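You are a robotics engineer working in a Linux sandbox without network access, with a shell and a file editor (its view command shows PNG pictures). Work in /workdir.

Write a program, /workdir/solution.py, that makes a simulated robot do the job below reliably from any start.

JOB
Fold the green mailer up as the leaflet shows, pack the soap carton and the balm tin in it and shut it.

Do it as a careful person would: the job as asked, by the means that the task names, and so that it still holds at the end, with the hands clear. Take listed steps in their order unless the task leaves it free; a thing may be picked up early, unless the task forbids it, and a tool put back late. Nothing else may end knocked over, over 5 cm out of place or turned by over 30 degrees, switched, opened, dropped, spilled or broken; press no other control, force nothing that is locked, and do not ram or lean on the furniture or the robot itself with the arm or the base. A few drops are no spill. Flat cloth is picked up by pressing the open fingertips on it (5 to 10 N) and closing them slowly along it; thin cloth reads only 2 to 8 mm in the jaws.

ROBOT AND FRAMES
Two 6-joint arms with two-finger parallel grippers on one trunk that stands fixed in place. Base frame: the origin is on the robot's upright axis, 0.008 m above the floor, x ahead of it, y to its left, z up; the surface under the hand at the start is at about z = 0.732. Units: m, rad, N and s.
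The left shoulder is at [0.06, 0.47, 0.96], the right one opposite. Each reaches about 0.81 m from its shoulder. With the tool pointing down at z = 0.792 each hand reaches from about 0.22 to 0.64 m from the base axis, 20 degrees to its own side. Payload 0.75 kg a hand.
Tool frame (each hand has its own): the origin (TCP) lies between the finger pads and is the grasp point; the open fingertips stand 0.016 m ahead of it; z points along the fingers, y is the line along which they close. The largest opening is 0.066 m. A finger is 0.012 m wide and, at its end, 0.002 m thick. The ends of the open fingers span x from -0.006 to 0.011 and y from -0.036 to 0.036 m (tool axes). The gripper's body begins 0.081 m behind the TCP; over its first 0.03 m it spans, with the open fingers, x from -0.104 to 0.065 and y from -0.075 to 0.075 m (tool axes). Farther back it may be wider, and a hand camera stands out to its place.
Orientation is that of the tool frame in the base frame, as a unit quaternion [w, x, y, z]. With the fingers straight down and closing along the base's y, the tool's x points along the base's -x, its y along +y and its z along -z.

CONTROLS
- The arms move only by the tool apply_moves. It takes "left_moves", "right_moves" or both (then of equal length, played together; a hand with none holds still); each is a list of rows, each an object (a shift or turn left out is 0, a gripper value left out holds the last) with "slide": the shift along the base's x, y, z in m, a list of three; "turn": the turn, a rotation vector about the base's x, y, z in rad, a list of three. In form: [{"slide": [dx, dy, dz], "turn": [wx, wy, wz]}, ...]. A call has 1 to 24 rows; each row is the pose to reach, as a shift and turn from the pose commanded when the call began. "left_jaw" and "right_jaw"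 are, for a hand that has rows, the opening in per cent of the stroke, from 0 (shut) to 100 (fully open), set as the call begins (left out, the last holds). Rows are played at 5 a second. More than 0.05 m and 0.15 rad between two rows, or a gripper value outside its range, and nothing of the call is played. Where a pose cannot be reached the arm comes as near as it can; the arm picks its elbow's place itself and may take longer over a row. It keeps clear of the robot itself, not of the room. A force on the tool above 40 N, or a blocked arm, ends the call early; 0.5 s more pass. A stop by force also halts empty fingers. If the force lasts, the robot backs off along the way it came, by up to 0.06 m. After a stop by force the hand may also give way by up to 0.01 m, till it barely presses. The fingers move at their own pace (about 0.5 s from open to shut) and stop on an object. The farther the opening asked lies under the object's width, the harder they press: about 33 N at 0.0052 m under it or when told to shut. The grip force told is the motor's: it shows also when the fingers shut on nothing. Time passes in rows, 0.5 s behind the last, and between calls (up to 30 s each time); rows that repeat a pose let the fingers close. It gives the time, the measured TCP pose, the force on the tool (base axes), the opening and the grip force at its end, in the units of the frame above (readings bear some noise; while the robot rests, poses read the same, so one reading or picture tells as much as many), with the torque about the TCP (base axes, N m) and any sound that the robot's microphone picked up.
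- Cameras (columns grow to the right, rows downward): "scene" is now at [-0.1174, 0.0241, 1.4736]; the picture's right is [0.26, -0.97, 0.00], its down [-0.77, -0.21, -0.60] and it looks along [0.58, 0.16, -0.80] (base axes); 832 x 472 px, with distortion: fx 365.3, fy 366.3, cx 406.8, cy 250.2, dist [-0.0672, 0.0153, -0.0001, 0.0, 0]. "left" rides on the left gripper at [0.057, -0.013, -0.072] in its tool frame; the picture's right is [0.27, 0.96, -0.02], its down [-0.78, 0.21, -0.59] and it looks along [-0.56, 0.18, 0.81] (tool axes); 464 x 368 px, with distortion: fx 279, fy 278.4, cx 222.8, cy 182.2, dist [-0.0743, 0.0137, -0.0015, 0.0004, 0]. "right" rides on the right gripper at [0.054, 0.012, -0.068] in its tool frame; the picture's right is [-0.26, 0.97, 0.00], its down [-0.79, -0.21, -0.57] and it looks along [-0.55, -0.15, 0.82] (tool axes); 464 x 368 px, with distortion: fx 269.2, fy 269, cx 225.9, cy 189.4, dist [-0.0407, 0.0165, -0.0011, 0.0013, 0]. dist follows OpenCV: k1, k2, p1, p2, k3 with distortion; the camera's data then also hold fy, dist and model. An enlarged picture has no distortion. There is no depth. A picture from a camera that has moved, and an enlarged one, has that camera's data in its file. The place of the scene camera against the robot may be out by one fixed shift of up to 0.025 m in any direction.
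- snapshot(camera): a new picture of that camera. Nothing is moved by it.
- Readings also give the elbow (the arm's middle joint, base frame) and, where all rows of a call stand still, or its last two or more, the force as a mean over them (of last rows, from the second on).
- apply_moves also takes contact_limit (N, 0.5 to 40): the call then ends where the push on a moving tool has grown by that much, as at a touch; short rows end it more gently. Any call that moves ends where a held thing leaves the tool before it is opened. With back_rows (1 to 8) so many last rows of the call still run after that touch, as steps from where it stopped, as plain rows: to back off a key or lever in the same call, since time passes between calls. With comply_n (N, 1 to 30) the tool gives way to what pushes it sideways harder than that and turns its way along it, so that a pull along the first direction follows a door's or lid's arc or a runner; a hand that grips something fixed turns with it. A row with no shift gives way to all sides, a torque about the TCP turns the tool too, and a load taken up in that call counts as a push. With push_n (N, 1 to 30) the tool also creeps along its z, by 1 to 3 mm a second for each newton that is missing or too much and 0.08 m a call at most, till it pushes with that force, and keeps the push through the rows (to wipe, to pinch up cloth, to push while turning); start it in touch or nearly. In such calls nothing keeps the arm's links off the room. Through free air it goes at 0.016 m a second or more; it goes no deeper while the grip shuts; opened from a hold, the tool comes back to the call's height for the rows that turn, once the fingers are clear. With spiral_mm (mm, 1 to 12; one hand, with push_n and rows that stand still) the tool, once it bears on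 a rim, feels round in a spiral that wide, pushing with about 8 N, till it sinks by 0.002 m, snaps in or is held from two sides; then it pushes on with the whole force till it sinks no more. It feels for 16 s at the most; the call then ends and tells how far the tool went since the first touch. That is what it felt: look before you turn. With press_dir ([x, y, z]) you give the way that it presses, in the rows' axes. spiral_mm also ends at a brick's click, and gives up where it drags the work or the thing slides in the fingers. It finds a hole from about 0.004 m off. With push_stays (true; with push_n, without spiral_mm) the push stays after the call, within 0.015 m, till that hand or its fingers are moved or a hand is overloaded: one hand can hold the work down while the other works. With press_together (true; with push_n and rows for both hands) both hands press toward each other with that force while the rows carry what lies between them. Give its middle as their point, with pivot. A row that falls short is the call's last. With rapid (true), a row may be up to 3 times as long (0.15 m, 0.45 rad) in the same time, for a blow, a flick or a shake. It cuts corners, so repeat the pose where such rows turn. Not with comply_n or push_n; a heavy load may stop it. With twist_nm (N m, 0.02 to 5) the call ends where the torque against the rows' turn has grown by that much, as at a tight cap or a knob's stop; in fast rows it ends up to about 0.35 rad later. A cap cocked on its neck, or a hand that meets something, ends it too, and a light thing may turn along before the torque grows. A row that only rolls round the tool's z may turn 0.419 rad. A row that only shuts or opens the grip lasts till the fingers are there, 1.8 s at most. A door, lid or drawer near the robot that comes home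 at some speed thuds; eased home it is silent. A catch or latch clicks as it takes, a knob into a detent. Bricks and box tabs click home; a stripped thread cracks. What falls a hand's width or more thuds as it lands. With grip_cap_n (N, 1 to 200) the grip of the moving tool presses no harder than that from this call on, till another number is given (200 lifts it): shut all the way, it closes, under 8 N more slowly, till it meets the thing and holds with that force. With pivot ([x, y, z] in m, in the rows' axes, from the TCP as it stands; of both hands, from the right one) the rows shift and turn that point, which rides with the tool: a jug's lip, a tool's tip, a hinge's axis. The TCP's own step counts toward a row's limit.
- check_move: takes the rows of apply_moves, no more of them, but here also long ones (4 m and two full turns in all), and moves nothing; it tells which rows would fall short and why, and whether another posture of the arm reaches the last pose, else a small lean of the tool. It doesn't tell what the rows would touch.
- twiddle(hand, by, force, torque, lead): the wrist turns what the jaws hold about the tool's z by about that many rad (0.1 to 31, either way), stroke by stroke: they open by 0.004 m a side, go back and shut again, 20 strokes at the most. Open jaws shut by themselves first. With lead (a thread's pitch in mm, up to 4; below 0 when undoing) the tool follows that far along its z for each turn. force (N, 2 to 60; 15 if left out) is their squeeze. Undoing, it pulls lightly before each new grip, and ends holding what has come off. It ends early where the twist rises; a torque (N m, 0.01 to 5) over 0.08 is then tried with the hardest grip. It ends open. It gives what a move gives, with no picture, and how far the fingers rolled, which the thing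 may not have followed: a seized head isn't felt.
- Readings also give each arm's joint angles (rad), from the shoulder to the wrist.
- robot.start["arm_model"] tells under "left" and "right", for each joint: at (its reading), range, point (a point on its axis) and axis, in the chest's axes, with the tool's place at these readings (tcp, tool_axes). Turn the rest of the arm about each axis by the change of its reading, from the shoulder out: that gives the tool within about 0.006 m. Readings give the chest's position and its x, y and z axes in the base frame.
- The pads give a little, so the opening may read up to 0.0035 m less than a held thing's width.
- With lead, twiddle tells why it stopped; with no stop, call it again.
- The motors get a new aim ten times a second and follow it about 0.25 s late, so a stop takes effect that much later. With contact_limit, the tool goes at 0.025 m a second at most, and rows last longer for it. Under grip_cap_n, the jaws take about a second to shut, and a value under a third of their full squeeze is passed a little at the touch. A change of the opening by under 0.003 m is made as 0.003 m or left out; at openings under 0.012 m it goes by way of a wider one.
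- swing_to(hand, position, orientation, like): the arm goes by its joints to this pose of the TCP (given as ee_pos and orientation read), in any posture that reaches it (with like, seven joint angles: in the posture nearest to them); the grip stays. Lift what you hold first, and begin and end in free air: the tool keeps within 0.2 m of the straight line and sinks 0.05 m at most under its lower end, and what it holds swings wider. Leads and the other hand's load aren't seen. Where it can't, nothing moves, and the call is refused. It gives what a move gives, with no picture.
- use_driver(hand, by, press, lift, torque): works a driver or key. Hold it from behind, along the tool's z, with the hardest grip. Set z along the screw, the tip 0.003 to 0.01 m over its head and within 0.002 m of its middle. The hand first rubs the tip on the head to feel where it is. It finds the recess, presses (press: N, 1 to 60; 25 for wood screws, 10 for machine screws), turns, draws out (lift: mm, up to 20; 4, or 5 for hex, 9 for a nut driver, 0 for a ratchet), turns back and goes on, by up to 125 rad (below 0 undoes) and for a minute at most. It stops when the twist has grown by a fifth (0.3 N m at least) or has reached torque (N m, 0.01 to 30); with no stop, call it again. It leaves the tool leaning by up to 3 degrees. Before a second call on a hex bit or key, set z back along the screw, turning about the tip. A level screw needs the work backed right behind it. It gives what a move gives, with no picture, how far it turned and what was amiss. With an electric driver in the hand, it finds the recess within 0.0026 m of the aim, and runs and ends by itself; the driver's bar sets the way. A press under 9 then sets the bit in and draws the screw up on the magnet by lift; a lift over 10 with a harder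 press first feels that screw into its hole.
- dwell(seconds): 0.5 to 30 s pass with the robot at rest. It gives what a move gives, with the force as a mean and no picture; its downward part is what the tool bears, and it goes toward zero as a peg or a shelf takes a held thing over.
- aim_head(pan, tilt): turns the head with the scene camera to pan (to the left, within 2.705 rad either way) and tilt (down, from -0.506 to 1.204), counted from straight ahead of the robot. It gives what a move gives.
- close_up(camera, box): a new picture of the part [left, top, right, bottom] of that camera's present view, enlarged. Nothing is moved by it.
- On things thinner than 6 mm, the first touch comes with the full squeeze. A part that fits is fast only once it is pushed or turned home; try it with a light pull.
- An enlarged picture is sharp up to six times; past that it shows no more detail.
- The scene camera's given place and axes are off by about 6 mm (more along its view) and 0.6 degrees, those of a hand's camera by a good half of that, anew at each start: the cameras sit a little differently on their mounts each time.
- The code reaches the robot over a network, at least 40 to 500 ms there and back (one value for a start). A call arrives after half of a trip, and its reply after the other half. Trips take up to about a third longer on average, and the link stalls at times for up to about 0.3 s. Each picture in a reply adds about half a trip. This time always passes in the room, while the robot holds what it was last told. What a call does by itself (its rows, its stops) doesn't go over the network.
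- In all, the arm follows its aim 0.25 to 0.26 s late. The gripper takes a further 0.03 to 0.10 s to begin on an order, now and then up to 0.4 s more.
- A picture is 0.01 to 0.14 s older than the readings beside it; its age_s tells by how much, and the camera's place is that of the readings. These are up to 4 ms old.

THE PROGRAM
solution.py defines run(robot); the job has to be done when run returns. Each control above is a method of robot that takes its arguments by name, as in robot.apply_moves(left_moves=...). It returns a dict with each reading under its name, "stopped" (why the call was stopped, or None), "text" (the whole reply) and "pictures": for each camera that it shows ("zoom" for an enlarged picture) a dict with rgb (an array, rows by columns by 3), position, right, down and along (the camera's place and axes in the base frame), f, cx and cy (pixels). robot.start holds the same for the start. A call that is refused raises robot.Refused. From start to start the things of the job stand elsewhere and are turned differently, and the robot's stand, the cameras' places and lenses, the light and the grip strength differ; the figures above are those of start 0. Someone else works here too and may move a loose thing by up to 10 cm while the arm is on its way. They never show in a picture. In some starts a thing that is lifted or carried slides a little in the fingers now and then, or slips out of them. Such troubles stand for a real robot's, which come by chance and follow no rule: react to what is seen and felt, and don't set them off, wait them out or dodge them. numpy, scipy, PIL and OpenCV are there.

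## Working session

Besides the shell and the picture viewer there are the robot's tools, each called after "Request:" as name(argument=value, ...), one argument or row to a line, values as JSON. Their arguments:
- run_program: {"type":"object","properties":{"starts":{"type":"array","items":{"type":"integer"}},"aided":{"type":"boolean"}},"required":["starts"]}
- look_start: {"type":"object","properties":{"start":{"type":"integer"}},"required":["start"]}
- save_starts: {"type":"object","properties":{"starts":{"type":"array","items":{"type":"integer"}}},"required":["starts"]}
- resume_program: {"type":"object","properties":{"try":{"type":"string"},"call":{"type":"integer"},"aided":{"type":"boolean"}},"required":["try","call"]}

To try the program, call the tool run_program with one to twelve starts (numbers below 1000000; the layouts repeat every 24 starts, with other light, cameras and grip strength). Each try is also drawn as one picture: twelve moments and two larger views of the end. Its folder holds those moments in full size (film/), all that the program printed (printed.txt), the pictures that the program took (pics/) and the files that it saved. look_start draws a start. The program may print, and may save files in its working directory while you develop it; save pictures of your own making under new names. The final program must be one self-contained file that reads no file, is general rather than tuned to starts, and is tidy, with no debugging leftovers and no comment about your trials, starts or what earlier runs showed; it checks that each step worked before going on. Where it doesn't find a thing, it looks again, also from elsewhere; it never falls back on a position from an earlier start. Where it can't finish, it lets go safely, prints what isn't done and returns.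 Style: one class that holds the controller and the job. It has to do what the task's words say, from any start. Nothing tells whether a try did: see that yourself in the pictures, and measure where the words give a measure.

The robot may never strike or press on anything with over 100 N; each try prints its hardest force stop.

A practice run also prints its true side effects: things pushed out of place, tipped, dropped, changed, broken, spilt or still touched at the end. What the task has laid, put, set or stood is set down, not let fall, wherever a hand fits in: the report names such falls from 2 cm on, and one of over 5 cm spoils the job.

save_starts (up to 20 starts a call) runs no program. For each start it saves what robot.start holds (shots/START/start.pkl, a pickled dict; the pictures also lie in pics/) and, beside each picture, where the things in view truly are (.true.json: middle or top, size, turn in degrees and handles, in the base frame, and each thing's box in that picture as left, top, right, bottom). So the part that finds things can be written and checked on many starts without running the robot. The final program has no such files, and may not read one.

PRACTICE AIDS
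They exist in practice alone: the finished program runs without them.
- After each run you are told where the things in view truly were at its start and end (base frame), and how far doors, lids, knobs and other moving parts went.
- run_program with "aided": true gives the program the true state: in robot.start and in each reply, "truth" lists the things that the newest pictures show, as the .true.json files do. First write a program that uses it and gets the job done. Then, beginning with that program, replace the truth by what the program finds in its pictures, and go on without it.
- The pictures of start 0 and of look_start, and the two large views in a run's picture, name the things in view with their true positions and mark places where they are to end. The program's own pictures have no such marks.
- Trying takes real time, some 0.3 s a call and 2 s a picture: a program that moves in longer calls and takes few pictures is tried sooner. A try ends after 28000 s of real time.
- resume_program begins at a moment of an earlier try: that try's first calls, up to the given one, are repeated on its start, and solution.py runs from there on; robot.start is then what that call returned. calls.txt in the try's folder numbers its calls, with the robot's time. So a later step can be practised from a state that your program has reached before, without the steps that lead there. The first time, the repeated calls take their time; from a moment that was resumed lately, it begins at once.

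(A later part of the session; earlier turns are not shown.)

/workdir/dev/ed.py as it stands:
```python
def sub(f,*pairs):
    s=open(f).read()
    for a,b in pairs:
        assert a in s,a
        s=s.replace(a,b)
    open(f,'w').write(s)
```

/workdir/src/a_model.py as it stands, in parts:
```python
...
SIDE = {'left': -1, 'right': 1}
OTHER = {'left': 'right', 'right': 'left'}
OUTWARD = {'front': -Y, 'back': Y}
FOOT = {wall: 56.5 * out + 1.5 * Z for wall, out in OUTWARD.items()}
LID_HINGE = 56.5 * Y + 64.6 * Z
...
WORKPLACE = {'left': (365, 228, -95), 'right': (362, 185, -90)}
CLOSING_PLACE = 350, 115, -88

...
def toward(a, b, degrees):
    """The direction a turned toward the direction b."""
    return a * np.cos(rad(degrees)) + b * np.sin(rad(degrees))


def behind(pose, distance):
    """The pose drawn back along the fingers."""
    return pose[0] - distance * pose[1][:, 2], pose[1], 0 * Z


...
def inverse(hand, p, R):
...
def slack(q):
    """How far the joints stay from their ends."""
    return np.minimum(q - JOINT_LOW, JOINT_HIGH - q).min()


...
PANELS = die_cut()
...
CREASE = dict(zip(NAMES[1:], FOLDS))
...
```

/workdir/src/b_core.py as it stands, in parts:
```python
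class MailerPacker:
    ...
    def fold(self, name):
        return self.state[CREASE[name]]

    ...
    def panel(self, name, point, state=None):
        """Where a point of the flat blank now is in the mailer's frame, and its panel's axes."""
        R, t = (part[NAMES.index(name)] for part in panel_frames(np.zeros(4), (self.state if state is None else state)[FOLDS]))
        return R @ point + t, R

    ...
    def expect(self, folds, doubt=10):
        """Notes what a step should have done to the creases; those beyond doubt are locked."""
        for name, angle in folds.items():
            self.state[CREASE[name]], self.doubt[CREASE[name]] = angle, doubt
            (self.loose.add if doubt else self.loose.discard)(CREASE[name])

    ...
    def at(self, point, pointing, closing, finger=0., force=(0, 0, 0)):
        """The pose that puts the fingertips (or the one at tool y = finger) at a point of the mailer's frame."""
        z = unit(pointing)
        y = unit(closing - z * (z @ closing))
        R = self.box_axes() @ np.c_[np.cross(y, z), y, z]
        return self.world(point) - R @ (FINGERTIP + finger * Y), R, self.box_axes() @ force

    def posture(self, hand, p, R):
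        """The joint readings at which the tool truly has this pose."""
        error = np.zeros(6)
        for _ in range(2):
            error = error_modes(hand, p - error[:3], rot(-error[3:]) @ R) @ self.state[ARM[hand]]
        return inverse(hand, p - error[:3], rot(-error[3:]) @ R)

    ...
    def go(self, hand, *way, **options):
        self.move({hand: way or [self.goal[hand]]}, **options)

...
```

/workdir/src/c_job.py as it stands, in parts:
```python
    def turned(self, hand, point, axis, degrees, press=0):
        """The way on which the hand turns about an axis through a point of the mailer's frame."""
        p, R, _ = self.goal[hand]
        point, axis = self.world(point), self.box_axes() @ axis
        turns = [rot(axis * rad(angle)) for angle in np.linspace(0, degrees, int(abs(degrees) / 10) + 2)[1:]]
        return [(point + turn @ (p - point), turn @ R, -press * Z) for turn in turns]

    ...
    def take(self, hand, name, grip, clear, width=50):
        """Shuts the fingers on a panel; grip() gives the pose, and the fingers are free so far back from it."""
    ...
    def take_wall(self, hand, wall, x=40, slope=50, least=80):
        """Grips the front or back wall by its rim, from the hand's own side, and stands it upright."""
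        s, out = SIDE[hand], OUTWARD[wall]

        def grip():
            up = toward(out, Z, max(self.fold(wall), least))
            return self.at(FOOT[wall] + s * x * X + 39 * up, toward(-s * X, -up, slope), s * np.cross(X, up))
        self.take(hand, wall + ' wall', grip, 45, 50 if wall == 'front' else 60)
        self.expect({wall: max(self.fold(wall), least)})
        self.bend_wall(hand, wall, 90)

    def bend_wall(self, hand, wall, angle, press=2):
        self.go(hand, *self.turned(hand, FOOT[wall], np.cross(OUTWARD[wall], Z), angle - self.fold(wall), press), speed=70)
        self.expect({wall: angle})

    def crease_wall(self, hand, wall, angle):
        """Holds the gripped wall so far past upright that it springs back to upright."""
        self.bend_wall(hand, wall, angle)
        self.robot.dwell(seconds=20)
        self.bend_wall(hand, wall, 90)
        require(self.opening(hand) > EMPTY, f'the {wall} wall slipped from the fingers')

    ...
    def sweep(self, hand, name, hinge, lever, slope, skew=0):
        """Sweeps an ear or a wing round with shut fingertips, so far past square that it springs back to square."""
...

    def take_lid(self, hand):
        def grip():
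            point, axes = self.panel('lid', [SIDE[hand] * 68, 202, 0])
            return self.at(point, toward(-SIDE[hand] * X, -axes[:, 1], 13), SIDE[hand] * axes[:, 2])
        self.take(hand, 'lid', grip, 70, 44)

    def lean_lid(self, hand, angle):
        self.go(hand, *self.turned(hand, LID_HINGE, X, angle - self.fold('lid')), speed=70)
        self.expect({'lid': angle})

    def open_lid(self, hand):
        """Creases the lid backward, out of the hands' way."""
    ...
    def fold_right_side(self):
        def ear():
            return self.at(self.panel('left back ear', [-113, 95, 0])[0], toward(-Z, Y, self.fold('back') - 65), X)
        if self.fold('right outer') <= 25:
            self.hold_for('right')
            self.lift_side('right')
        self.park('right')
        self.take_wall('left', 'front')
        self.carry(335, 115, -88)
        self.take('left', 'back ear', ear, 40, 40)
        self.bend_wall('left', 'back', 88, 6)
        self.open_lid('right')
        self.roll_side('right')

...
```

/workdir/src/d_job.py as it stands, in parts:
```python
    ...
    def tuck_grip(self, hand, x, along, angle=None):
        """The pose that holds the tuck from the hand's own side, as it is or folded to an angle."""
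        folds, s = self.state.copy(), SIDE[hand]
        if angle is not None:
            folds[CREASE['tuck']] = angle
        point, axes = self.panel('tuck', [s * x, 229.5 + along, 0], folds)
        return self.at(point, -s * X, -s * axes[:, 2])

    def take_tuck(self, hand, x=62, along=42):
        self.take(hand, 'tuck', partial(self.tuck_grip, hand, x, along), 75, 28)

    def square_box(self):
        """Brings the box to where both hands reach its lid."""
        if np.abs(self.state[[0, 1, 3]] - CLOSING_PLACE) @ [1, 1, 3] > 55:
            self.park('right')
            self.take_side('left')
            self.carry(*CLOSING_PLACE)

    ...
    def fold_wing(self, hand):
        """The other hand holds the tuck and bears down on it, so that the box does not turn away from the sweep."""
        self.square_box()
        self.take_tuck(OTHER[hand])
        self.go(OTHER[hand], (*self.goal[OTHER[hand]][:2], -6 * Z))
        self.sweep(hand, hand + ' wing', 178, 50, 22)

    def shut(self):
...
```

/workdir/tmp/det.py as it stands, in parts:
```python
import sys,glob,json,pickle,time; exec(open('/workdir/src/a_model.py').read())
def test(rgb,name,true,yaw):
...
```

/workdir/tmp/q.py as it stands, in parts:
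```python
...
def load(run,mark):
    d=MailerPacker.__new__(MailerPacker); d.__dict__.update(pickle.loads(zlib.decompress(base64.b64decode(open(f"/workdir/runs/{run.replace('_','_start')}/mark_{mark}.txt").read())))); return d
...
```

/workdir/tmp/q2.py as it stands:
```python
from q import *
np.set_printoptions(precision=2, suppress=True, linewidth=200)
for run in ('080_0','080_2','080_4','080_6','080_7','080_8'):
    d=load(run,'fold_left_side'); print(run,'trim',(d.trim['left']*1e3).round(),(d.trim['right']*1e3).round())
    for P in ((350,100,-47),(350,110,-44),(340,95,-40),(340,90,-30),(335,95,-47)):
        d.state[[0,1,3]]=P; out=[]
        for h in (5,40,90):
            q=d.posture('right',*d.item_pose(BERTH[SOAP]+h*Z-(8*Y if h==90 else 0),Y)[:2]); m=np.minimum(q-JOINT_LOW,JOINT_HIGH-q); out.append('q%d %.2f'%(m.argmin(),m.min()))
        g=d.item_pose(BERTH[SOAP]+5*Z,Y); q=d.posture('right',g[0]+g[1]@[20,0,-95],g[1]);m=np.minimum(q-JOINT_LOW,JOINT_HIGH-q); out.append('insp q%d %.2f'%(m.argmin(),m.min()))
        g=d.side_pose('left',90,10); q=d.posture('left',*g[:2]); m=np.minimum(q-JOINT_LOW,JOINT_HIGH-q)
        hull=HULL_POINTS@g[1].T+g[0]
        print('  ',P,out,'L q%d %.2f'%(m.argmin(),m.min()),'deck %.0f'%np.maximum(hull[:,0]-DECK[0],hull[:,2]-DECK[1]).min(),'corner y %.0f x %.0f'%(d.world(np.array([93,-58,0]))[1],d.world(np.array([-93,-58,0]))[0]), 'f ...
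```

```bash
cd /workdir; cp -r src src_bak_094; python3 - <<'E'
import sys,re; sys.path.insert(0,'dev')
from ed import sub
sub('src/c_job.py',
("""        self.bend_wall(hand, wall, 90)

    def bend_wall(self, hand, wall, angle, press=2):
        self.go(hand, *self.turned(hand, FOOT[wall], np.cross(OUTWARD[wall], Z), angle - self.fold(wall), press), speed=70)
        self.expect({wall: angle})
""","""        self.bend(hand, wall, 90, 2)

    def take_lid(self, hand, name='lid', x=68, y=202, slope=13):
        \"\"\"Grips the lid or one of its wings at a point of the flat blank, from the hand's own side.\"\"\"
        def grip():
            point, axes = self.panel(name, [SIDE[hand] * x, y, 0])
            return self.at(point, toward(-SIDE[hand] * axes[:, 0], -axes[:, 1], slope), SIDE[hand] * axes[:, 2])
        self.take(hand, name, grip, 138 - x, 44)

    def bend(self, hand, name, angle, press=0):
        \"\"\"Turns the hand about a panel's crease till the panel is folded to an angle.\"\"\"
        _, point, axis, _ = PANELS[name]
        point, axes = self.panel(name, point)
        self.go(hand, *self.turned(hand, point, axes @ axis, angle - self.fold(name), press), speed=70)
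        self.expect({name: angle})
"""),
("""        self.bend_wall(hand, wall, angle)
        self.robot.dwell(seconds=20)
        self.bend_wall(hand, wall, 90)
""","""        self.bend(hand, wall, angle, 2)
        self.robot.dwell(seconds=20)
        self.bend(hand, wall, 90, 2)
"""),
("""    def take_lid(self, hand):
        def grip():
            point, axes = self.panel('lid', [SIDE[hand] * 68, 202, 0])
            return self.at(point, toward(-SIDE[hand] * X, -axes[:, 1], 13), SIDE[hand] * axes[:, 2])
        self.take(hand, 'lid', grip, 70, 44)

    def lean_lid(self, hand, angle):
        self.go(hand, *self.turned(hand, LID_HINGE, X, angle - self.fold('lid')), speed=70)
        self.expect({'lid': angle})

""",""),
("self.bend_wall('left', 'back', 88, 6)","self.bend('left', 'back', 88, 6)"))
for f in ('src/c_job.py','src/d_job.py'):
    t=open(f).read(); t=re.sub(r"self\.lean_lid\(([^,]+), ", r"self.bend(\1, 'lid', ", t); open(f,'w').write(t)
sub('src/d_job.py',
("""        \"\"\"The other hand holds the tuck and bears down on it, so that the box does not turn away from the sweep.\"\"\"
        self.square_box()
        self.take_tuck(OTHER[hand])
        self.go(OTHER[hand], (*self.goal[OTHER[hand]][:2], -6 * Z))
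        self.sweep(hand, hand + ' wing', 178, 50, 22)
""","""        \"\"\"Bends a wing square in the fingers, as a push would only turn the box, and sweeps it on from there.\"\"\"
        name = hand + ' wing'
        self.square_box()
        self.take_tuck(OTHER[hand])
        if self.fold(name) < 35:
            self.take_lid(hand, name, 108, 185, 22)
            self.bend(hand, name, 88)
            self.bend(hand, name, 45)
        self.sweep(hand, name, 178, 50, 22)
"""))
E
./mk a1; ./dr 3 2>&1 | tail -22; ./mk a1 092_36 pack_balm_tin
```

```text
 346 call left {'q3': 3.01, 'jump': 1.0, 'q5': -3.02} [ -62.   17.  129.   95.   49. -141.]
 347 call left {'q5': -3.01, 'q3': 3.01, 'jump': 1.0} [ -30.   11.  144. -157.   40.  162.]
 366 call right {'q3': 3.01, 'q5': 3.01, 'jump': 1.0} [ 73.  45.  74. -70.  58. 109.]
 367 call right {'q5': 3.02} [  57.   29.  106. -162.   20.  173.]
 368 call right {'q5': 3.02} [  57.   29.  106. -162.   20.  173.]
 369 call right {'q5': 3.01} [  58.   16.  118. -159.   20.  171.]
 401 call left {'tuck/hull0': '1/20:0'} [-23.  -6. 130. -28.  48.  83.]
calls 403
346 !tight bend lq3 -0.11
347 !tight bend lq3 -0.12
366 !tight bend rq5 -0.07
367 !tight bend rq5 -0.0
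368 !tight jaws rq5 -0.0
369 !tight withdraw rq5 0.0
387 !tight swing lq4 0.02
092_start36 call 365
```

```bash
cd /workdir; cat tmp/q.py; cat > tmp/w1.py <<'E'
exec(open('tmp/q.py').read())
d=load('092_start36','fold_tuck')
np.set_printoptions(precision=0,suppress=True,linewidth=200)
print(d.state[:4], d.fold('lid'))
for hand in SIDE:
  s=SIDE[hand]; name=hand+' wing'
  for slope in (0,22,40,55,70,85):
   for sg in (1,-1):
    row=[]
    for a in (-10,20,45,60,75,88):
        x=d.state.copy(); x[CREASE[name]]=a
        point,axes=d.panel(name,[s*112,185,0],x)
        p,R,_=d.at(point,toward(-s*axes[:,0],-axes[:,1],slope),sg*s*axes[:,2])
        q=inverse(hand,p,R); row.append('%5.2f %4d%4d%5d'%(slack(q),*np.degrees(q[3:])))
    print(hand[0],'%2d %2d'%(slope,sg),' |'.join(row))
E
python3 tmp/w1.py
```

```text
import sys; sys.dont_write_bytecode=True
sys.path.insert(0,'/workdir'); from solution import *
def load(run,mark):
    d=MailerPacker.__new__(MailerPacker); d.__dict__.update(pickle.loads(zlib.decompress(base64.b64decode(open(f"/workdir/runs/{run.replace('_','_start')}/mark_{mark}.txt").read())))); return d
if __name__=='__main__':
    d=load('077_0','fold_front')
    for P,least,slope in (((377,229,733,-112),50,55),((365,215,733,-114),50,55),((360,205,733,-115),50,55),((360,205,733,-115),45,55)):
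        d.state[:4]=P; up=toward(Y,Z,least)
        g=d.at(FOOT['back']+115*X+39*up,toward(-X,-up,slope),np.cross(X,up)); print(P,np.degrees(d.posture('right',*g[:2])).round(), d.world(np.array([226,54,0])).round(), d.world(np.array([226,-54,0])).round())
(377, 229, 733, -112) [ 46.  70.  42.  53.  58. -38.] [342.  -1. 733.] [242.  40. 733.]
(365, 215, 733, -114) [ 46.  62.  58.  58.  52. -45.] [322. -13. 733.] [224.  31. 733.]
(360, 205, 733, -115) [ 46.  59.  65.  61.  49. -49.] [313. -23. 733.] [216.  23. 733.]
(360, 205, 733, -115) [ 44.  61.  62.  64.  53. -49.] [313. -23. 733.] [216.  23. 733.]Traceback (most recent call last):
  File "/workdir/tmp/w1.py", line 2, in <module>
    d=load('092_start36','fold_tuck')
  File "<string>", line 4, in load
FileNotFoundError: [Errno 2] No such file or directory: '/workdir/runs/092_startstart36/mark_fold_tuck.txt'
```

```bash
cd /workdir; head -4 tmp/q.py > tmp/q2.py; mv tmp/q2.py tmp/q.py; sed -i "s/092_start36/092_36/" tmp/w1.py; python3 tmp/w1.py; python3 - <<'E'
import pickle,glob
s=pickle.load(open(sorted(glob.glob('/workdir/shots/*/start.pkl'))[0],'rb'))
m=s['arm_model']['left']
print([j['range'] for j in (m['joints'] if isinstance(m,dict) and 'joints' in m else m)])
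E
```

```text
[352. 120. 734. -87.] -8.754963934601436
l  0  1  0.40  -87  93  144 | 0.16 -120  81  162 |-0.01 -167  81  172 |-0.08  159  77  176 |-0.03  129  73 -173 | 0.16  107  73 -162
l  0 -1  0.38  -87  93  -34 | 0.57 -120  82  -15 | 0.07 -167  83   -6 | 0.22  159  79   -4 | 0.57  129  74    4 | 0.65  107  74   16
l 22  1  0.60  -73  77  131 | 0.54 -104  54  140 | 0.19 -156  38  161 |-0.05  158  34 -174 | 0.36  116  39 -151 | 0.57   92  49 -139
l 22 -1  0.59  -73  77  -47 | 0.69 -105  55  -37 | 0.25 -157  40  -17 | 0.23  158  36    4 | 0.52  117  41   26 | 0.66   92  49   38
l 40  1  0.72  -58  68  115 | 0.51  -75  40  107 | 0.03  -97  13  101 |-0.11   91   5 -104 | 0.20   70  23 -100 | 0.45   61  37 -103
l 40 -1  0.71  -58  68  -62 | 0.51  -77  40  -69 | 0.04 -103  13  -71 |-0.10  105   5   60 | 0.20   73  23   75 | 0.45   62  37   73
l 55  1  0.77  -42  64  100 | 0.53  -44  41   75 | 0.24  -26  25   31 | 0.21    1  23  -13 | 0.34   22  30  -50 | 0.50   29  40  -70
l 55 -1  0.77  -42  64  -78 | 0.52  -45  41 -102 | 0.22  -28  24 -147 | 0.11    2  22  165 | 0.32   23  29  127 | 0.49   30  39  108
l 70  1  0.78  -25  65   84 | 0.71  -22  52   52 | 0.60  -12  45   16 | 0.59   -4  45   -7 | 0.63    3  47  -30 | 0.71    8  52  -48
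l 70 -1  0.78  -25  65  -93 | 0.70  -22  51 -126 | 0.16  -12  44 -162 |-0.01   -4  44  172 | 0.40    3  46  148 | 0.70    8  51  130
l 85  1  0.74  -10  70   71 | 0.80   -9  67   39 | 0.83   -7  65   11 | 0.83   -5  65   -5 | 0.82   -4  66  -22 | 0.81   -3  67  -36
l 85 -1  0.75  -10  70 -107 | 0.56   -9  66 -139 | 0.07   -7  64 -168 |-0.05   -5  64  174 | 0.26   -4  65  157 | 0.51   -3  66  142
r  0  1  0.18  105  77 -126 | 0.33  144  60 -153 |-0.13 -168  53 -179 | 0.17 -137  53  162 | 0.40 -111  59  143 | 0.28  -94  68  128
r  0 -1  0.16  105  77   52 | 0.41  144  60   26 | 0.07 -168  54    1 | 0.46 -138  54  -17 | 0.38 -111  59  -35 | 0.27  -94  68  -50
r 22  1  0.31   81  65 -108 | 0.40  114  34 -125 |-0.09 -166  17  177 | 0.24 -108  25  131 | 0.52  -81  41  113 | 0.41  -69  57  106
r 22 -1  0.30   81  65   70 | 0.41  116  34   52 | 0.09 -166  18   -2 | 0.26 -111  26  -45 | 0.52  -83  41  -64 | 0.40  -69  57  -72
r 40  1  0.34   57  63  -87 | 0.33   60  30  -70 | 0.03    1  13    8 | 0.23  -37  24   58 | 0.53  -43  41   75 | 0.42  -42  57   82
r 40 -1  0.34   58  63   91 | 0.32   62  30  106 | 0.01    0  11 -171 | 0.21  -39  23 -118 | 0.52  -44  41 -102 | 0.42  -43  57  -96
r 55  1  0.29   38  71  -70 | 0.52   29  46  -40 | 0.48    5  39    4 | 0.55   -9  44   31 | 0.47  -19  55   52 | 0.35  -22  67   65
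r 55 -1  0.30   39  70  108 | 0.54   30  45  138 |-0.07    5  37 -175 | 0.43  -10  42 -147 | 0.48  -19  53 -126 | 0.37  -23  66 -113
r 70  1  0.10   23  89  -56 | 0.35   15  70  -27 | 0.39    6  66    4 | 0.37    0  69   23 | 0.29   -4  76   40 | 0.15   -8  87   53
r 70 -1  0.15   23  86  121 | 0.35   16  68  151 |-0.07    6  64 -176 | 0.27    0  67 -156 | 0.33   -5  74 -138 | 0.20   -8  84 -125
r 85  1 -0.10   11 103  -51 |-0.10    9 102  -20 |-0.10    7 102    5 |-0.10    5 102   21 |-0.10    4 103   37 |-0.10    3 103   50
r 85 -1 -0.10   11 104  127 |-0.10    9 102  159 |-0.10    7 102 -174 |-0.10    5 102 -158 |-0.10    4 103 -142 |-0.10    3 104 -128Traceback (most recent call last):
  File "<stdin>", line 4, in <module>
TypeError: string indices must be integers, not 'str'
```

```bash
cd /workdir; python3 - <<'E'
import sys,re; sys.path.insert(0,'dev')
from ed import sub
sub('src/d_job.py',
("108, 185, 22)","114, 180, 56)"),("self.bend(hand, name, 88)","self.bend(hand, name, 78)"),("self.bend(hand, name, 45)","self.bend(hand, name, 42)"),("self.fold(name) < 35","self.fold(name) < 30"))
sub('src/c_job.py',("x=68, y=202, slope=13)","x=68, y=202, slope=13, clear=70)"),("138 - x","clear"))
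sub('src/d_job.py',("114, 180, 56)","114, 180, 56, 38)"))
E
./mk a1; ./dr 3 2>&1 | tail -12; ./mk a1 092_36 pack_balm_tin
```

```text
 401 call left {'tuck/hull0': '1/20:0'} [-23.  -6. 130. -28.  48.  83.]
calls 403
387 !tight swing lq4 0.02
092_start36 call 365
```

Request:
resume_program(
  try="092_start36",
  call=365,
  aided=true,
)

```text
start 36: the program ran to its end; ended at 1087 s after 105 calls; force stops 0; side effects: none; picture: runs/095_start36/film.png
truly, at the start (base frame, m): green mailer middle [0.358, 0.235, 0.736], turned -101.0 degrees; soap carton middle [0.508, -0.197, 0.752], turned 97.0 degrees; green mailer inside top [0.362, 0.234, 0.738], turned -101.0 degrees; balm tin middle [0.427, -0.168, 0.751], turned 14.0 degrees; green mailer back wall middle [0.445, 0.218, 0.736], turned to -0.0 degrees (shut 90.0, open 0.0); green mailer left outer wall middle [0.383, 0.357, 0.736], turned to -0.0 degrees (shut 90.0, open 0.0); green mailer front wall middle [0.272, 0.252, 0.736], turned to 0.0 degrees (shut 90.0, open 0.0); green mailer left back ear middle [0.466, 0.331, 0.736], turned to 0.0 degrees (shut 90.0, open 0.0); green mailer left wall top middle [0.39, 0.392, 0.736], turned to 0.0 degrees (shut 90.0, open 0.0); green mailer left front ear middle [0.296, 0.365, 0.736], turned to -0.0 degrees (shut 90.0, open 0.0); green mailer right inner wall middle [0.32, 0.045, 0.736], turned to 0.0 degrees (shut 90.0, open 0.0); green mailer left inner wall middle [0.396, 0.425, 0.736], turned to 0.0 degrees (shut 90.0, open 0.0); green mailer right outer wall middle [0.334, 0.112, 0.736], turned to -0.0 degrees (shut 90.0, open 0.0); green mailer lid middle [0.529, 0.201, 0.736], turned to -0.0 degrees (shut 90.0, open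 0.0); green mailer right back ear middle [0.421, 0.105, 0.736], turned to 0.0 degrees (shut 90.0, open 0.0); green mailer left lid wing middle [0.55, 0.304, 0.736], turned to 0.0 degrees (shut 90.0, open 0.0)
truly, at the end (base frame, m): green mailer middle [0.335, 0.112, 0.736], turned -84.0 degrees; soap carton middle [0.333, 0.146, 0.747], turned 5.0 degrees; green mailer inside top [0.339, 0.112, 0.738], turned -84.0 degrees; balm tin middle [0.338, 0.081, 0.746], turned -100.0 degrees; order board middle [0.471, -0.178, 0.738], turned 60.0 degrees; green mailer right wall top middle [0.345, 0.022, 0.8], turned to 80.4 degrees (shut 90.0, open 0.0); green mailer left wall top middle [0.326, 0.201, 0.8], turned to 81.5 degrees (shut 90.0, open 0.0); green mailer right outer wall middle [0.345, 0.019, 0.768], turned to 89.6 degrees (shut 90.0, open 0.0); green mailer right front ear middle [0.313, 0.019, 0.767], turned to 89.5 degrees (shut 90.0, open 0.0); green mailer left outer wall middle [0.325, 0.204, 0.768], turned to 89.6 degrees (shut 90.0, open 0.0); green mailer right inner wall middle [0.344, 0.026, 0.769], turned to 98.9 degrees (shut 90.0, open 0.0); green mailer right lid wing middle [0.345, 0.03, 0.774], turned to 90.9 degrees (shut 90.0, open 0.0); green mailer left inner wall middle [0.326, 0.197, 0.769], turned to 97.8 degrees (shut 90.0, open 0.0); green mailer left lid wing middle [0.327, 0.193, 0.774], turned to 90.0 degrees (shut 90.0, open 0.0); green mailer lid middle [0.335, 0.112, 0.797], turned to 91.2 degrees (shut 90.0, open 0.0); green mailer front wall middle [0.279, 0.105, 0.767], turned to 89.2 degrees (shut 90.0, open 0.0)
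truly, parts that move: green mailer back wall turns from 90 (shut) to 0 (open) degrees: -0 at the start, -0 to 91.2 on the way, 91.2 at the end; green mailer left outer wall turns from 90 (shut) to 0 (open) degrees: -0 at the start, -0 to 89.9 on the way, 89.6 at the end; green mailer front wall turns from 90 (shut) to 0 (open) degrees: 0 at the start, 0 to 89.5 on the way, 89.2 at the end; green mailer left back ear turns from 90 (shut) to 0 (open) degrees: 0 at the start, 0 to 0 on the way, 0 at the end; green mailer left wall top turns from 90 (shut) to 0 (open) degrees: 0 at the start, 0 to 81.5 on the way, 81.5 at the end; green mailer left front ear turns from 90 (shut) to 0 (open) degrees: -0 at the start, -0 to 89.5 on the way, 89.5 at the end; green mailer right inner wall turns from 90 (shut) to 0 (open) degrees: 0 at the start, 0 to 98.9 on the way, 98.9 at the end; green mailer left inner wall turns from 90 (shut) to 0 (open) degrees: 0 at the start, 0 to 98.9 on the way, 97.8 at the end
```

```bash
cd /workdir; ./lg 095_36 393 445 150
```

```text
393 fold_tuck r 54,49,150 e-1,-2,3 F7,-10,8 w2.3 g21 M357,118,-85,t0 RW=-30 b=91 f=89 lid=-7 tuck=138
395 fold_tuck r 55,42,182 e0,1,0 F-8,11,-1 w2.0 g21 M355,117,-85,t0 RW=-14 b=91 f=89 lid=-9 tuck=84
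395 ===== fold_tuck
396 jaws l -67,72,146 e0,1,0 F2,11,-8 w31.0 g0 M355,116,-85,t0 RW=-14 b=91 f=89 lid=-9 tuck=84
397 withdraw l -170,76,179 e-1,0,0 F0,4,-9 w31.0 g0 M355,116,-85,t0 RW=-14 b=91 f=89 lid=-9 tuck=84
398 swing l -154,78,185 e1,0,1 F-1,0,-7 w44.2 g0 M355,116,-85,t0 RW=-14 b=91 f=89 lid=-9 tuck=84
399 fit 176/210 356,113,734,-86 off -1,3,0,1 t0 lid=-6 tuck=83 RW=-12
400 handfit 92/137 [ 1.  -0.5  0.6]
401 take l -135,69,156 e0,-1,1 F1,2,5 w44.2 g0 M355,116,-85,t0 RW=-14 b=91 lid=-9 tuck=84
402 take l -114,66,125 e0,1,0 F-1,3,6 w44.2 g0 M355,116,-85,t0 RW=-14 b=91 lid=-9 tuck=84
403 jaws l -114,66,124 e0,1,-1 F0,2,4 w2.0 g21 M355,116,-85,t0 RW=-14 b=91 lid=-9 tuck=84
404 bend l -88,34,131 e1,0,2 F-14,-9,4 w3.0 g22 M357,108,-81,t1 LW=67 RW=-14 b=90 lid=-10 tuck=85
405 bend l -103,43,128 e3,-1,1 F-5,-10,2 w2.3 g21 M357,110,-82,t0 LW=37 RW=-14 b=90 lid=-9 tuck=84
406 jaws l -102,42,128 e4,-2,0 F1,0,0 w31.0 g0 M357,110,-82,t0 LW=33 RW=-14 b=91 lid=-9 tuck=84
407 withdraw l -137,26,201 e-1,1,0 F1,1,-8 w31.0 g0 M356,111,-82,t0 LW=33 RW=-14 b=91 f=90 lid=-9 tuck=84
409 swing l -184,92,144 e-1,0,-1 F1,-10,5 w0.0 g16 M356,111,-82,t0 LW=33 RW=-14 b=91 f=90 lid=-9 tuck=84
410 fit 180/209 357,107,734,-82 off -1,4,0,0 t0 lid=-6 tuck=82 LW=32 RW=-12
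411 sweep l -149,91,132 e1,-1,-1 F0,4,1 w0.0 g16 M356,111,-82,t0 LW=33 RW=-14 b=91 lid=-9 tuck=84
413 sweep l -47,43,126 e1,0,1 F-5,-10,4 w0.0 g16 M356,111,-82,t0 LW=152 RW=-14 b=91 f=90 lid=-9 tuck=84
415 sweep l -205,20,147 e-1,3,0 F2,8,-9 w0.0 g17 M356,111,-82,t0 LW=90 RW=-14 b=91 lid=-9 tuck=84
416 fit 165/197 357,108,734,-82 off -1,3,0,0 t0 lid=-6 tuck=82 LW=90 RW=-12
416 ===== fold_wing_left
417 swing l -173,31,184 e-1,1,-1 F-1,-6,6 w28.1 g0 M356,111,-82,t0 LW=90 RW=-14 b=91 lid=-9 tuck=84
418 fit 166/197 357,108,734,-82 off -1,3,0,0 t0 lid=-6 tuck=82 LW=90 RW=-13
419 handfit 103/129 [0.3 0.9 0.7]
420 take l -137,29,184 e0,-2,-1 F-2,-5,3 w28.1 g0 M356,111,-82,t0 LW=90 RW=-14 b=91 lid=-9 tuck=84
421 take l -62,31,187 e0,1,3 F-5,-7,7 w28.1 g0 M356,111,-82,t0 LW=94 RW=-14 b=91 lid=-9 tuck=84
422 jaws l -61,32,186 e1,1,2 F-4,-8,4 w2.0 g21 M355,113,-82,t1 LW=90 RW=-14 b=91 lid=-9 tuck=84
423 jaws r 52,34,183 e1,2,1 F-2,4,-2 w20.1 g0 M356,111,-82,t1 LW=90 RW=-14 b=91 lid=-11 tuck=84
424 withdraw r 162,26,188 e2,2,-4 F-4,9,-9 w20.1 g0 M356,111,-82,t1 LW=90 RW=-14 b=91 lid=-11 tuck=84
426 swing r 155,88,176 e2,0,-7 F-14,28,0 w43.9 g0 M356,111,-82,t1 LW=90 RW=-14 b=91 f=90 lid=-11 tuck=84
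426 !tight swing rq2 -0.02
427 fit 180/213 356,108,734,-82 off -0,3,1,0 t1 lid=-8 tuck=84 LW=89 RW=-15
428 handfit 87/140 [ 0.1  0.7 -0.8]
429 take r 134,84,160 e1,0,6 F10,-17,0 w43.9 g0 M356,111,-82,t1 LW=90 RW=-14 b=91 lid=-11 tuck=84
430 take r 113,75,125 e0,1,1 F-2,3,3 w43.9 g0 M356,111,-82,t1 LW=90 RW=-14 b=91 lid=-11 tuck=84
431 jaws r 113,75,123 e0,0,0 F2,-3,4 w2.0 g21 M356,112,-82,t1 LW=90 RW=-15 b=91 lid=-10 tuck=84
432 bend r 90,39,135 e1,4,6 F19,-13,4 w3.0 g21 M358,113,-83,t2 LW=90 RW=69 b=90 lid=-11 tuck=84
433 bend r 104,46,129 e-2,1,2 F-3,1,0 w2.0 g21 M357,114,-83,t1 LW=90 RW=41 b=90 lid=-11 tuck=85
434 jaws r 105,45,129 e-1,0,1 F0,0,-1 w31.0 g0 M355,113,-83,t0 LW=90 RW=34 b=90 lid=-10 tuck=85
435 withdraw r 135,28,199 e-1,2,-2 F-1,1,-6 w31.0 g0 M355,113,-83,t0 LW=90 RW=34 b=90 f=90 lid=-10 tuck=85
437 swing r 183,95,145 e1,2,0 F0,2,2 w0.0 g16 M355,113,-83,t0 LW=90 RW=34 b=91 lid=-10 tuck=85
438 fit 177/208 355,110,734,-84 off -0,3,1,1 t0 lid=-8 tuck=84 LW=89 RW=34
439 sweep r 149,93,132 e-2,0,1 F6,-12,5 w0.0 g17 M355,113,-83,t0 LW=90 RW=34 b=91 lid=-10 tuck=85
441 sweep r 46,44,126 e-2,-1,1 F9,-13,4 w0.0 g16 M354,113,-84,t0 LW=90 RW=153 b=91 lid=-10 tuck=85
443 sweep r 205,19,145 e1,0,-3 F-4,11,-8 w0.0 g16 M354,113,-83,t0 LW=90 RW=91 b=91 lid=-10 tuck=84
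444 fit 171/199 355,109,734,-84 off -1,4,0,1 t0 lid=-8 tuck=84 LW=89 RW=105(#91)
444 ===== fold_wing_right
```

```bash
cd /workdir; python3 - <<'E'
import sys,re; sys.path.insert(0,'dev')
from ed import sub
sub('src/d_job.py',("114, 180, 56, 38)","114, 180, 53, 34)"),("self.bend(hand, name, 78)","self.bend(hand, name, 75)"),("self.fold(name) < 30","self.fold(name) < 25"))
sub('src/a_model.py',("CLOSING_PLACE = 350, 115, -88","CLOSING_PLACE = 342, 108, -92"))
E
./mk a1; ./dr 3 2>&1 | tail -12; cat > tmp/w1.py <<'E'
exec(open('tmp/q.py').read())
d=load('092_36','fold_tuck')
for P in ((342,108,-92),(348,100,-86),(352,104,-82),(335,115,-96)):
 d.state[[0,1,3]]=P
 for lid in (-6,-16):
  d.state[CREASE['lid']]=lid
  for hand in SIDE:
    s=SIDE[hand]; name=hand+' wing'; row=[]
    for a,b in ((-14,69),(-14,0),(20,0),(45,0),(55,0),(75,0),(42,69)):
        x=d.state.copy(); x[CREASE[name]]=a
        point,axes=d.panel(name,[s*114,180,0],x)
        p,R,_=behind(d.at(point,toward(-s*axes[:,0],-axes[:,1],53),s*axes[:,2]),b)
        q=d.posture(hand,p,R); row.append('%5.2f'%slack(q))
    row.append('tuck'); row+=['%5.2f'%slack(d.posture(hand,*behind(d.tuck_grip(hand,55,36,a),b)[:2])) for a,b in ((22,110),(22,0),(85,0),(145,0),(85,110))]
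    print(P,lid,hand[0],' '.join(row))
E
python3 tmp/w1.py
```

```text
 399 call left {'tuck/hull0': '1/19:0'} [-23.  -4. 128. -28.  49.  86.]
calls 401
(342, 108, -92) -6 l  0.79  0.73  0.51  0.16  0.09  0.25  0.37 tuck  0.52  0.67  0.64  0.53  0.52
(342, 108, -92) -6 r  0.57  0.46  0.36  0.29  0.38  0.55  0.37 tuck  0.63  0.49  0.46  0.37  0.60
(342, 108, -92) -16 l  0.59  0.60  0.71  0.41  0.35  0.41  0.62 tuck  0.52  0.62  0.61  0.51  0.52
(342, 108, -92) -16 r  0.40  0.32  0.58  0.48  0.54  0.51  0.57 tuck  0.58  0.44  0.44  0.35  0.57
(348, 100, -86) -6 l  0.87  0.78  0.41  0.09  0.08  0.32  0.30 tuck  0.57  0.71  0.67  0.55  0.57
(348, 100, -86) -6 r  0.44  0.35  0.47  0.30  0.35  0.57  0.39 tuck  0.55  0.42  0.41  0.32  0.53
(348, 100, -86) -16 l  0.69  0.65  0.62  0.34  0.31  0.43  0.55 tuck  0.57  0.66  0.64  0.54  0.57
(348, 100, -86) -16 r  0.20  0.17  0.51  0.54  0.56  0.50  0.64 tuck  0.49  0.36  0.38  0.29  0.50
(352, 104, -82) -6 l  0.92  0.82  0.36  0.06  0.09  0.36  0.27 tuck  0.59  0.74  0.69  0.57  0.58
(352, 104, -82) -6 r  0.30  0.24  0.55  0.34  0.36  0.55  0.43 tuck  0.48  0.36  0.36  0.27  0.47
(352, 104, -82) -16 l  0.75  0.70  0.57  0.31  0.29  0.44  0.51 tuck  0.59  0.69  0.67  0.56  0.59
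(352, 104, -82) -16 r -0.10 -0.10  0.43  0.53  0.54  0.46  0.69 tuck  0.42  0.29  0.32  0.23  0.43
(335, 115, -96) -6 l  0.73  0.70  0.56  0.21  0.11  0.20  0.42 tuck  0.48  0.64  0.62  0.51  0.49
(335, 115, -96) -6 r  0.65  0.52  0.29  0.31  0.42  0.54  0.37 tuck  0.68  0.52  0.49  0.40  0.64
(335, 115, -96) -16 l  0.54  0.57  0.76  0.45  0.37  0.39  0.67 tuck  0.48  0.60  0.59  0.49  0.48
(335, 115, -96) -16 r  0.50  0.41  0.49  0.45  0.53  0.50  0.53 tuck  0.64  0.48  0.47  0.38  0.62
```

```bash
cd /workdir; python3 - <<'E'
import sys,re; sys.path.insert(0,'dev')
from ed import sub
sub('src/d_job.py',("114, 180, 53, 34)","114, 180, 56, 34)"),("self.bend('left', 'lid', -8)","self.bend('left', 'lid', -10)"))
E
./mk a1; ./dr 3 2>&1 | tail -5
```

```text
 399 call left {'tuck/hull0': '1/19:0'} [-23.  -4. 128. -28.  49.  86.]
calls 401
```

Request:
run_program(
  starts=[36,49,50,51,53,57],
  aided=true,
)

```text
start 36: the simulator could not run this start; take another

start 49: the simulator could not run this start; take another

start 50: the simulator could not run this start; take another

start 51: the simulator could not run this start; take another

start 53: the simulator could not run this start; take another

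start 57: the simulator could not run this start; take another
```

```bash
cd /workdir; ./rs "" 12
```

```text
## runs/096_start36 269 ===== pinch_right
## runs/096_start49 235 ===== fold_ear_right_front
252 hand !NOFIT 35/71 [0. 0. 0.]
## runs/096_start50 211 ===== fold_ear_right_front
## runs/096_start51 239 ===== fold_ear_right_front
8 hand !NOFIT 0/0 [0. 0. 0.]
## runs/096_start53 226 ===== fold_ear_right_front
9  !tight swing lq2 -0.1
## runs/096_start57 234 ===== fold_ear_right_front
123 #stop apply_moves stopped in row 2 (left hand): the force on the tool passed its limit at 40 N (the readings are from after the stop); the command
125  ! Trouble: stopped in row 2 (left hand): the force on the tool passed its limit at 40 N (the readings are from after the stop); the commanded pos
```

```bash
cd /workdir; df -h /workdir /tmp | cat; du -sh runs shots; ls runs/096_start36 | head -50 | tr '\n' ' '; for d in runs/096_*; do tail -1 $d/log.txt | cut -c1-100; stat -c %y $d/log.txt; done; free -m
```

```text
Filesystem      Size  Used Avail Use% Mounted on
/dev/vda        252G  5.1G   77G   7% /
/dev/vda        252G  5.1G   77G   7% /
3.3G	runs
235M	shots
fit_003.jpg fit_004.jpg fit_005.jpg fit_006.jpg fit_007.jpg fit_008.jpg fit_010.jpg fit_011.jpg fit_013.jpg fit_014.jpg fit_017.jpg fit_018.jpg fit_021.jpg fit_022.jpg fit_024.jpg fit_025.jpg fit_027.jpg fit_028.jpg fit_036.jpg fit_037.jpg fit_039.jpg fit_040.jpg fit_049.jpg fit_050.jpg fit_059.jpg fit_060.jpg fit_069.jpg fit_070.jpg fit_079.jpg fit_080.jpg fit_091.jpg fit_102.jpg fit_107.jpg fit_108.jpg fit_117.jpg fit_118.jpg fit_127.jpg fit_128.jpg fit_137.jpg fit_138.jpg fit_140.jpg fit_141.jpg fit_153.jpg fit_154.jpg fit_170.jpg fit_172.jpg fit_173.jpg fit_180.jpg fit_186.jpg fit_189.jpg 269 ===== pinch_right
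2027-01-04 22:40:02.253750189 +0000
273 roll_side r 138,0,60 e1,0,-3 F2,-1,-8 w51.7 g0 M337,112,-87,t0 LbE=88 LfE=93 Lo=8 RbE=88 RfE=90 
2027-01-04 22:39:55.345875422 +0000
239 jaws r 68,64,148 e0,3,1 F9,-11,6 w2.1 g26 M337,112,-87,t0 LbE=89 LfE=93 Lo=9 RbE=88 b=89 f=84 tu
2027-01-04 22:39:59.227812217 +0000
260 bend l -93,33,40 e-1,-1,-1 F7,6,0 w1.9 g33 M339,104,-87,t0 LbE=88 LfE=98 Lo=8 RbE=88 RfE=88 b=88
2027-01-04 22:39:51.777979416 +0000
255 bend r 66,123,120 e-2,-1,4 F7,-15,8 w1.9 g33 M334,110,-85,t0 LbE=86 LfE=95 Lo=8 RbE=88 b=88 f=83
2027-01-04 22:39:52.505749723 +0000
240 lift_side r 102,5,55 e3,5,-1 F11,-8,5 w0.0 g25 M371,186,-89,t0 LbE=86 LfE=89 Lo=9 RbE=88 RfE=89 
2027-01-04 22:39:41.477749196 +0000
               total        used        free      shared  buff/cache   available
Mem:            3984         356        3482          13         387        3627
Swap:              0           0           0
```

```bash
cd /workdir; ./lg 096_57 108 140 170; ./lg 096_53 1 14 150
```

```text
108 lift_flap l -26,-88,3 e-1,-2,0 F1,-1,21 w65.1 g0 M398,231,-95,t0 b=51 f=24
109 lift_flap l -26,-84,3 e-1,0,0 F-6,-9,14 w55.4 g6 M398,231,-95,t0 b=51 f=25
110 lift_flap l -24,-74,24 e1,-2,0 F-5,-12,13 w51.6 g5 M398,231,-95,t0 b=51 f=75
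112 lift_flap l -24,-72,29 e1,0,3 F0,2,-1 w43.5 g3 M398,231,-95,t0 b=51 f=79
113 lift_flap l -24,-72,30 e1,0,-2 F6,13,-9 w65.9 g0 M398,231,-95,t0 b=51 f=43
114 lift_flap l -24,-86,75 e1,1,1 F6,8,-5 w65.9 g0 M398,231,-95,t0 b=51 f=43
115 fit 164/173 393,233,740,-95 off 5,-2,2,-0 t0 f=44 b=49 tuck=20
116 handfit 85/86 [ 0.3  0.3 -0. ]
117 lift_flap l -24,-85,13 e1,1,0 F2,2,5 w65.9 g0 M398,231,-95,t0 b=51 f=43
118 lift_flap l -25,-87,3 e0,-1,0 F-2,-3,18 w65.9 g0 M398,231,-95,t0 b=51 f=43
119 lift_flap l -25,-79,3 e0,-1,0 F-3,-6,16 w48.9 g0 M398,231,-95,t0 b=51 f=43
120 lift_flap l -24,-70,16 e1,0,-6 F-2,-7,2 w29.2 g5 M395,231,-94,t0 b=51 f=104
122 lift_flap l -24,-69,21 e1,1,-3 F6,12,-11 w28.6 g3 M395,231,-94,t1 b=51 f=105
123 #stop apply_moves stopped in row 2 (left hand): the force on the tool passed its limit at 40 N (the readings are from after the stop); the commanded pose is now the m
125 lift_flap l -22,-75,31 e0,-4,2 F2,8,3 w57.5 g4 M395,231,-94,t0 b=50 f=67
125 ! Trouble: stopped in row 2 (left hand): the force on the tool passed its limit at 40 N (the readings are from after the stop); the commanded pose is now the measured
126 #stop apply_moves stopped in row 1 (left hand): the held thing left the tool; the commanded pose is now the measured one
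129 relax l -22,-80,35 e0,-5,4 F-2,-6,9 w45.1 g7 M395,231,-94,t0 b=50 f=67
129 relax l -22,-80,35 e0,-5,4 F-2,-6,9 w45.1 g7 M395,231,-94,t0 b=50 f=67
130 relax r 149,1,5 e0,1,1 F0,-1,-3 w0.0 g26 M399,230,-95,t0 b=49 f=66
131 withdraw l -23,-42,67 e0,-1,-3 F1,3,-6 w42.7 g0 M404,229,-96,t0 b=49 f=60
132 withdraw r 191,-1,68 e1,-1,-4 F-15,9,-5 w0.0 g26 M404,229,-96,t0 b=49 f=60
133 swing l -241,-88,226 e0,0,1 F-1,9,1 w42.7 g0 M404,229,-96,t0 b=49 f=60
134 swing r 497,-28,222 e1,-4,-2 F-8,8,0 w0.0 g26 M404,229,-96,t0 b=49 f=60 tuck=21
135 fit 198/233 400,231,740,-96 off 4,-2,2,0 t0 f=71(#60) b=47 tuck=19
136 swing r 172,1,108 e-1,1,2 F12,-8,2 w0.0 g26 M404,229,-96,t0 b=49 f=60 tuck=21
137 brace r 154,1,18 e4,1,0 F12,-6,5 w0.0 g26 M404,229,-96,t0 b=49 f=60
138 brace r 149,1,5 e-1,1,2 F-1,1,17 w0.0 g26 M405,230,-96,t0 b=49 f=60
140 swing l -25,-87,92 e0,0,-1 F0,0,5 w65.6 g0 M405,230,-96,t0 b=49 f=60
3 fit 227/228 334,-8,731,-118 off -3,1,-0,0 t0 
4 fit 223/230 332,-8,731,-118 off -1,1,-0,0 t0 
5 fit 224/230 332,-8,731,-118 off -1,1,-1,0 t0 
6 handfit 149/149 [-6.9  0.7 -0.8]
7 fit 224/230 335,-7,730,-118 off -4,-0,0,0 t0 
8 handfit 38/38 [ 5.6 20.2 -4.8]
9 swing l -43,-20,158 e1,-1,-2 F9,17,-1 w65.9 g0 M331,-7,-118,t0 
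9 !tight swing lq2 -0.1
10 fit 199/204 332,-5,735,-118 off -1,-2,-4,0 t0 
11 handfit 128/130 [4.1 4.2 1.8]
12 swing l -44,-18,141 e-1,1,1 F-11,-14,-1 w65.9 g0 M331,-7,-118,t0 
13 fit 191/194 333,-3,736,-118 off -2,-4,-5,0 t0 
14 handfit 104/104 [-0.4  1.5  0.4]
```

```bash
cd /workdir; python3 - <<'E'
import glob,re
rows=[]
for d in sorted(glob.glob('runs/08[038]_*')+glob.glob('runs/09[26]_*')):
    L=[l for l in open(d+'/log.txt')]
    idx=[i for i,l in enumerate(L) if ' lift_flap l' in l]
    # sequences
    i=0
    while i<len(idx):
        seq=[idx[i]]
        while i+1<len(idx) and not any('fit ' in L[k] for k in range(idx[i],idx[i+1])): i+=1; seq.append(idx[i])
        i+=1
        if len(seq)<5: continue
        y=int(L[seq[0]].split()[3].split(',')[1]); key='f' if y<0 else 'tuck'
        ang=[int((re.search(r' %s=(-?\d+)'%key,L[k]) or [0,0])[1]) for k in seq]; w=[re.search(r' w([\d.]+)',L[k])[1] for k in seq]
        stop=any('passed its limit' in L[k] for k in range(seq[0],seq[-1]))
        rows.append((key,max(ang),ang[0],ang[-1],w[2],w[4],stop,d[5:]))
for r in sorted(rows):
    if r[1]>72 or r[6]: print(*r)
E
```

```text
f 75 25 42 56.4 66.0 False 080_start6
f 76 25 42 55.3 65.5 False 080_start0
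f 76 25 42 55.9 66.1 False 080_start4
f 78 24 42 56.3 45.0 False 088_start55
f 78 25 43 53.8 46.2 False 092_start36
f 78 25 43 54.7 45.8 False 083_start9
f 78 25 43 57.1 47.2 False 092_start32
f 79 24 43 55.4 43.5 False 096_start57
f 79 24 43 57.5 44.2 False 088_start104
f 79 24 43 58.1 44.0 False 092_start25
f 79 24 44 53.8 42.6 False 083_start5
f 79 25 43 56.0 45.0 False 088_start27
f 79 25 43 56.2 44.3 False 092_start34
f 79 25 44 55.1 45.5 False 096_start36
f 80 24 43 56.4 43.5 False 088_start34
f 80 24 44 56.4 42.7 False 083_start11
f 80 25 43 54.8 42.7 False 088_start48
f 80 25 43 55.8 42.8 False 083_start13
f 80 25 43 57.0 42.2 False 096_start51
f 80 25 45 52.9 66.1 False 080_start8
f 80 25 45 56.0 42.4 False 092_start35
f 80 25 45 56.4 42.1 False 096_start50
f 80 25 45 57.2 42.9 False 088_start25
f 81 25 44 55.5 41.8 False 096_start53
f 82 23 45 55.3 42.9 False 096_start49
f 82 25 46 55.5 41.2 False 092_start28
f 86 25 48 54.2 40.6 False 083_start12
f 87 30 50 54.5 37.7 False 092_start37
f 88 25 50 52.5 42.0 False 092_start30
f 92 25 52 46.0 62.2 False 080_start2
f 94 29 53 48.0 39.3 False 083_start2
f 98 36 56 50.4 65.3 False 080_start7
f 100 43 56 50.2 32.3 False 092_start36
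f 102 42 58 48.0 64.5 False 080_start6
f 102 43 59 40.5 31.0 False 088_start27
f 103 42 59 43.3 61.9 False 080_start4
f 103 42 59 47.0 31.0 False 088_start55
f 103 43 59 45.0 30.4 False 088_start104
f 103 43 59 47.1 30.4 False 092_start25
f 103 43 59 48.0 30.4 False 083_start9
f 103 44 58 47.9 30.4 False 096_start36
f 104 42 59 45.2 63.7 False 080_start0
f 104 43 59 49.0 29.6 False 083_start13
f 104 43 60 37.5 30.5 False 092_start34
f 104 44 60 44.0 29.2 False 096_start53
f 105 43 60 44.0 28.8 False 088_start48
f 105 43 67 48.9 28.6 True 096_start57
f 105 44 60 46.8 28.3 False 083_start11
f 105 45 60 44.9 29.1 False 096_start49
f 105 45 60 45.2 28.8 False 092_start35
f 106 43 60 43.2 28.8 False 096_start51
f 106 43 61 36.2 27.8 False 088_start34
f 106 45 61 42.5 32.6 False 088_start25
f 106 45 61 45.9 64.4 False 080_start8
f 107 43 60 39.9 29.4 False 092_start32
f 107 45 62 36.6 26.9 False 096_start50
f 107 46 62 40.6 59.4 False 080_start2
f 108 46 63 28.8 26.7 False 092_start28
tuck 76 26 43 50.5 65.8 False 080_start7
tuck 77 27 43 49.7 66.0 False 080_start6
tuck 81 28 45 47.0 65.3 False 080_start0
tuck 81 28 46 47.3 65.8 False 080_start8
tuck 82 26 46 49.1 33.9 False 083_start12
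tuck 83 28 46 50.8 35.7 False 092_start30
tuck 84 27 45 50.1 35.3 False 083_start11
tuck 84 31 54 47.9 66.1 False 080_start4
tuck 85 31 56 46.8 65.5 False 080_start2
tuck 86 28 46 50.2 35.9 False 096_start57
tuck 86 28 48 49.8 33.3 False 088_start55
tuck 86 29 46 48.1 35.4 False 088_start34
tuck 86 29 46 48.2 36.1 False 092_start25
tuck 86 29 47 48.5 35.5 False 096_start53
tuck 87 29 46 49.0 33.0 False 083_start13
tuck 88 29 49 49.2 32.8 False 092_start35
tuck 88 31 48 48.6 35.4 False 092_start34
tuck 89 29 50 47.5 32.0 False 096_start49
tuck 89 30 50 51.2 31.7 False 092_start32
tuck 89 32 49 45.8 34.3 False 092_start37
tuck 89 33 49 48.8 35.2 False 088_start27
tuck 90 30 50 51.2 31.7 False 088_start104
tuck 90 33 50 47.4 33.2 False 092_start28
tuck 91 30 49 46.7 33.3 False 096_start51
tuck 92 32 51 51.5 29.3 False 088_start25
tuck 92 33 50 50.4 30.8 False 083_start5
tuck 92 33 50 51.2 32.3 False 096_start36
tuck 92 34 50 48.1 32.7 False 096_start50
tuck 95 33 52 46.2 31.4 False 092_start36
tuck 96 34 52 51.6 29.6 False 083_start9
tuck 100 35 57 47.3 28.6 False 088_start48
tuck 101 31 58 47.3 29.8 False 083_start2
tuck 105 43 62 48.4 65.8 False 080_start6
tuck 107 43 62 46.9 66.0 False 080_start7
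tuck 109 45 63 36.7 23.1 False 083_start11
```

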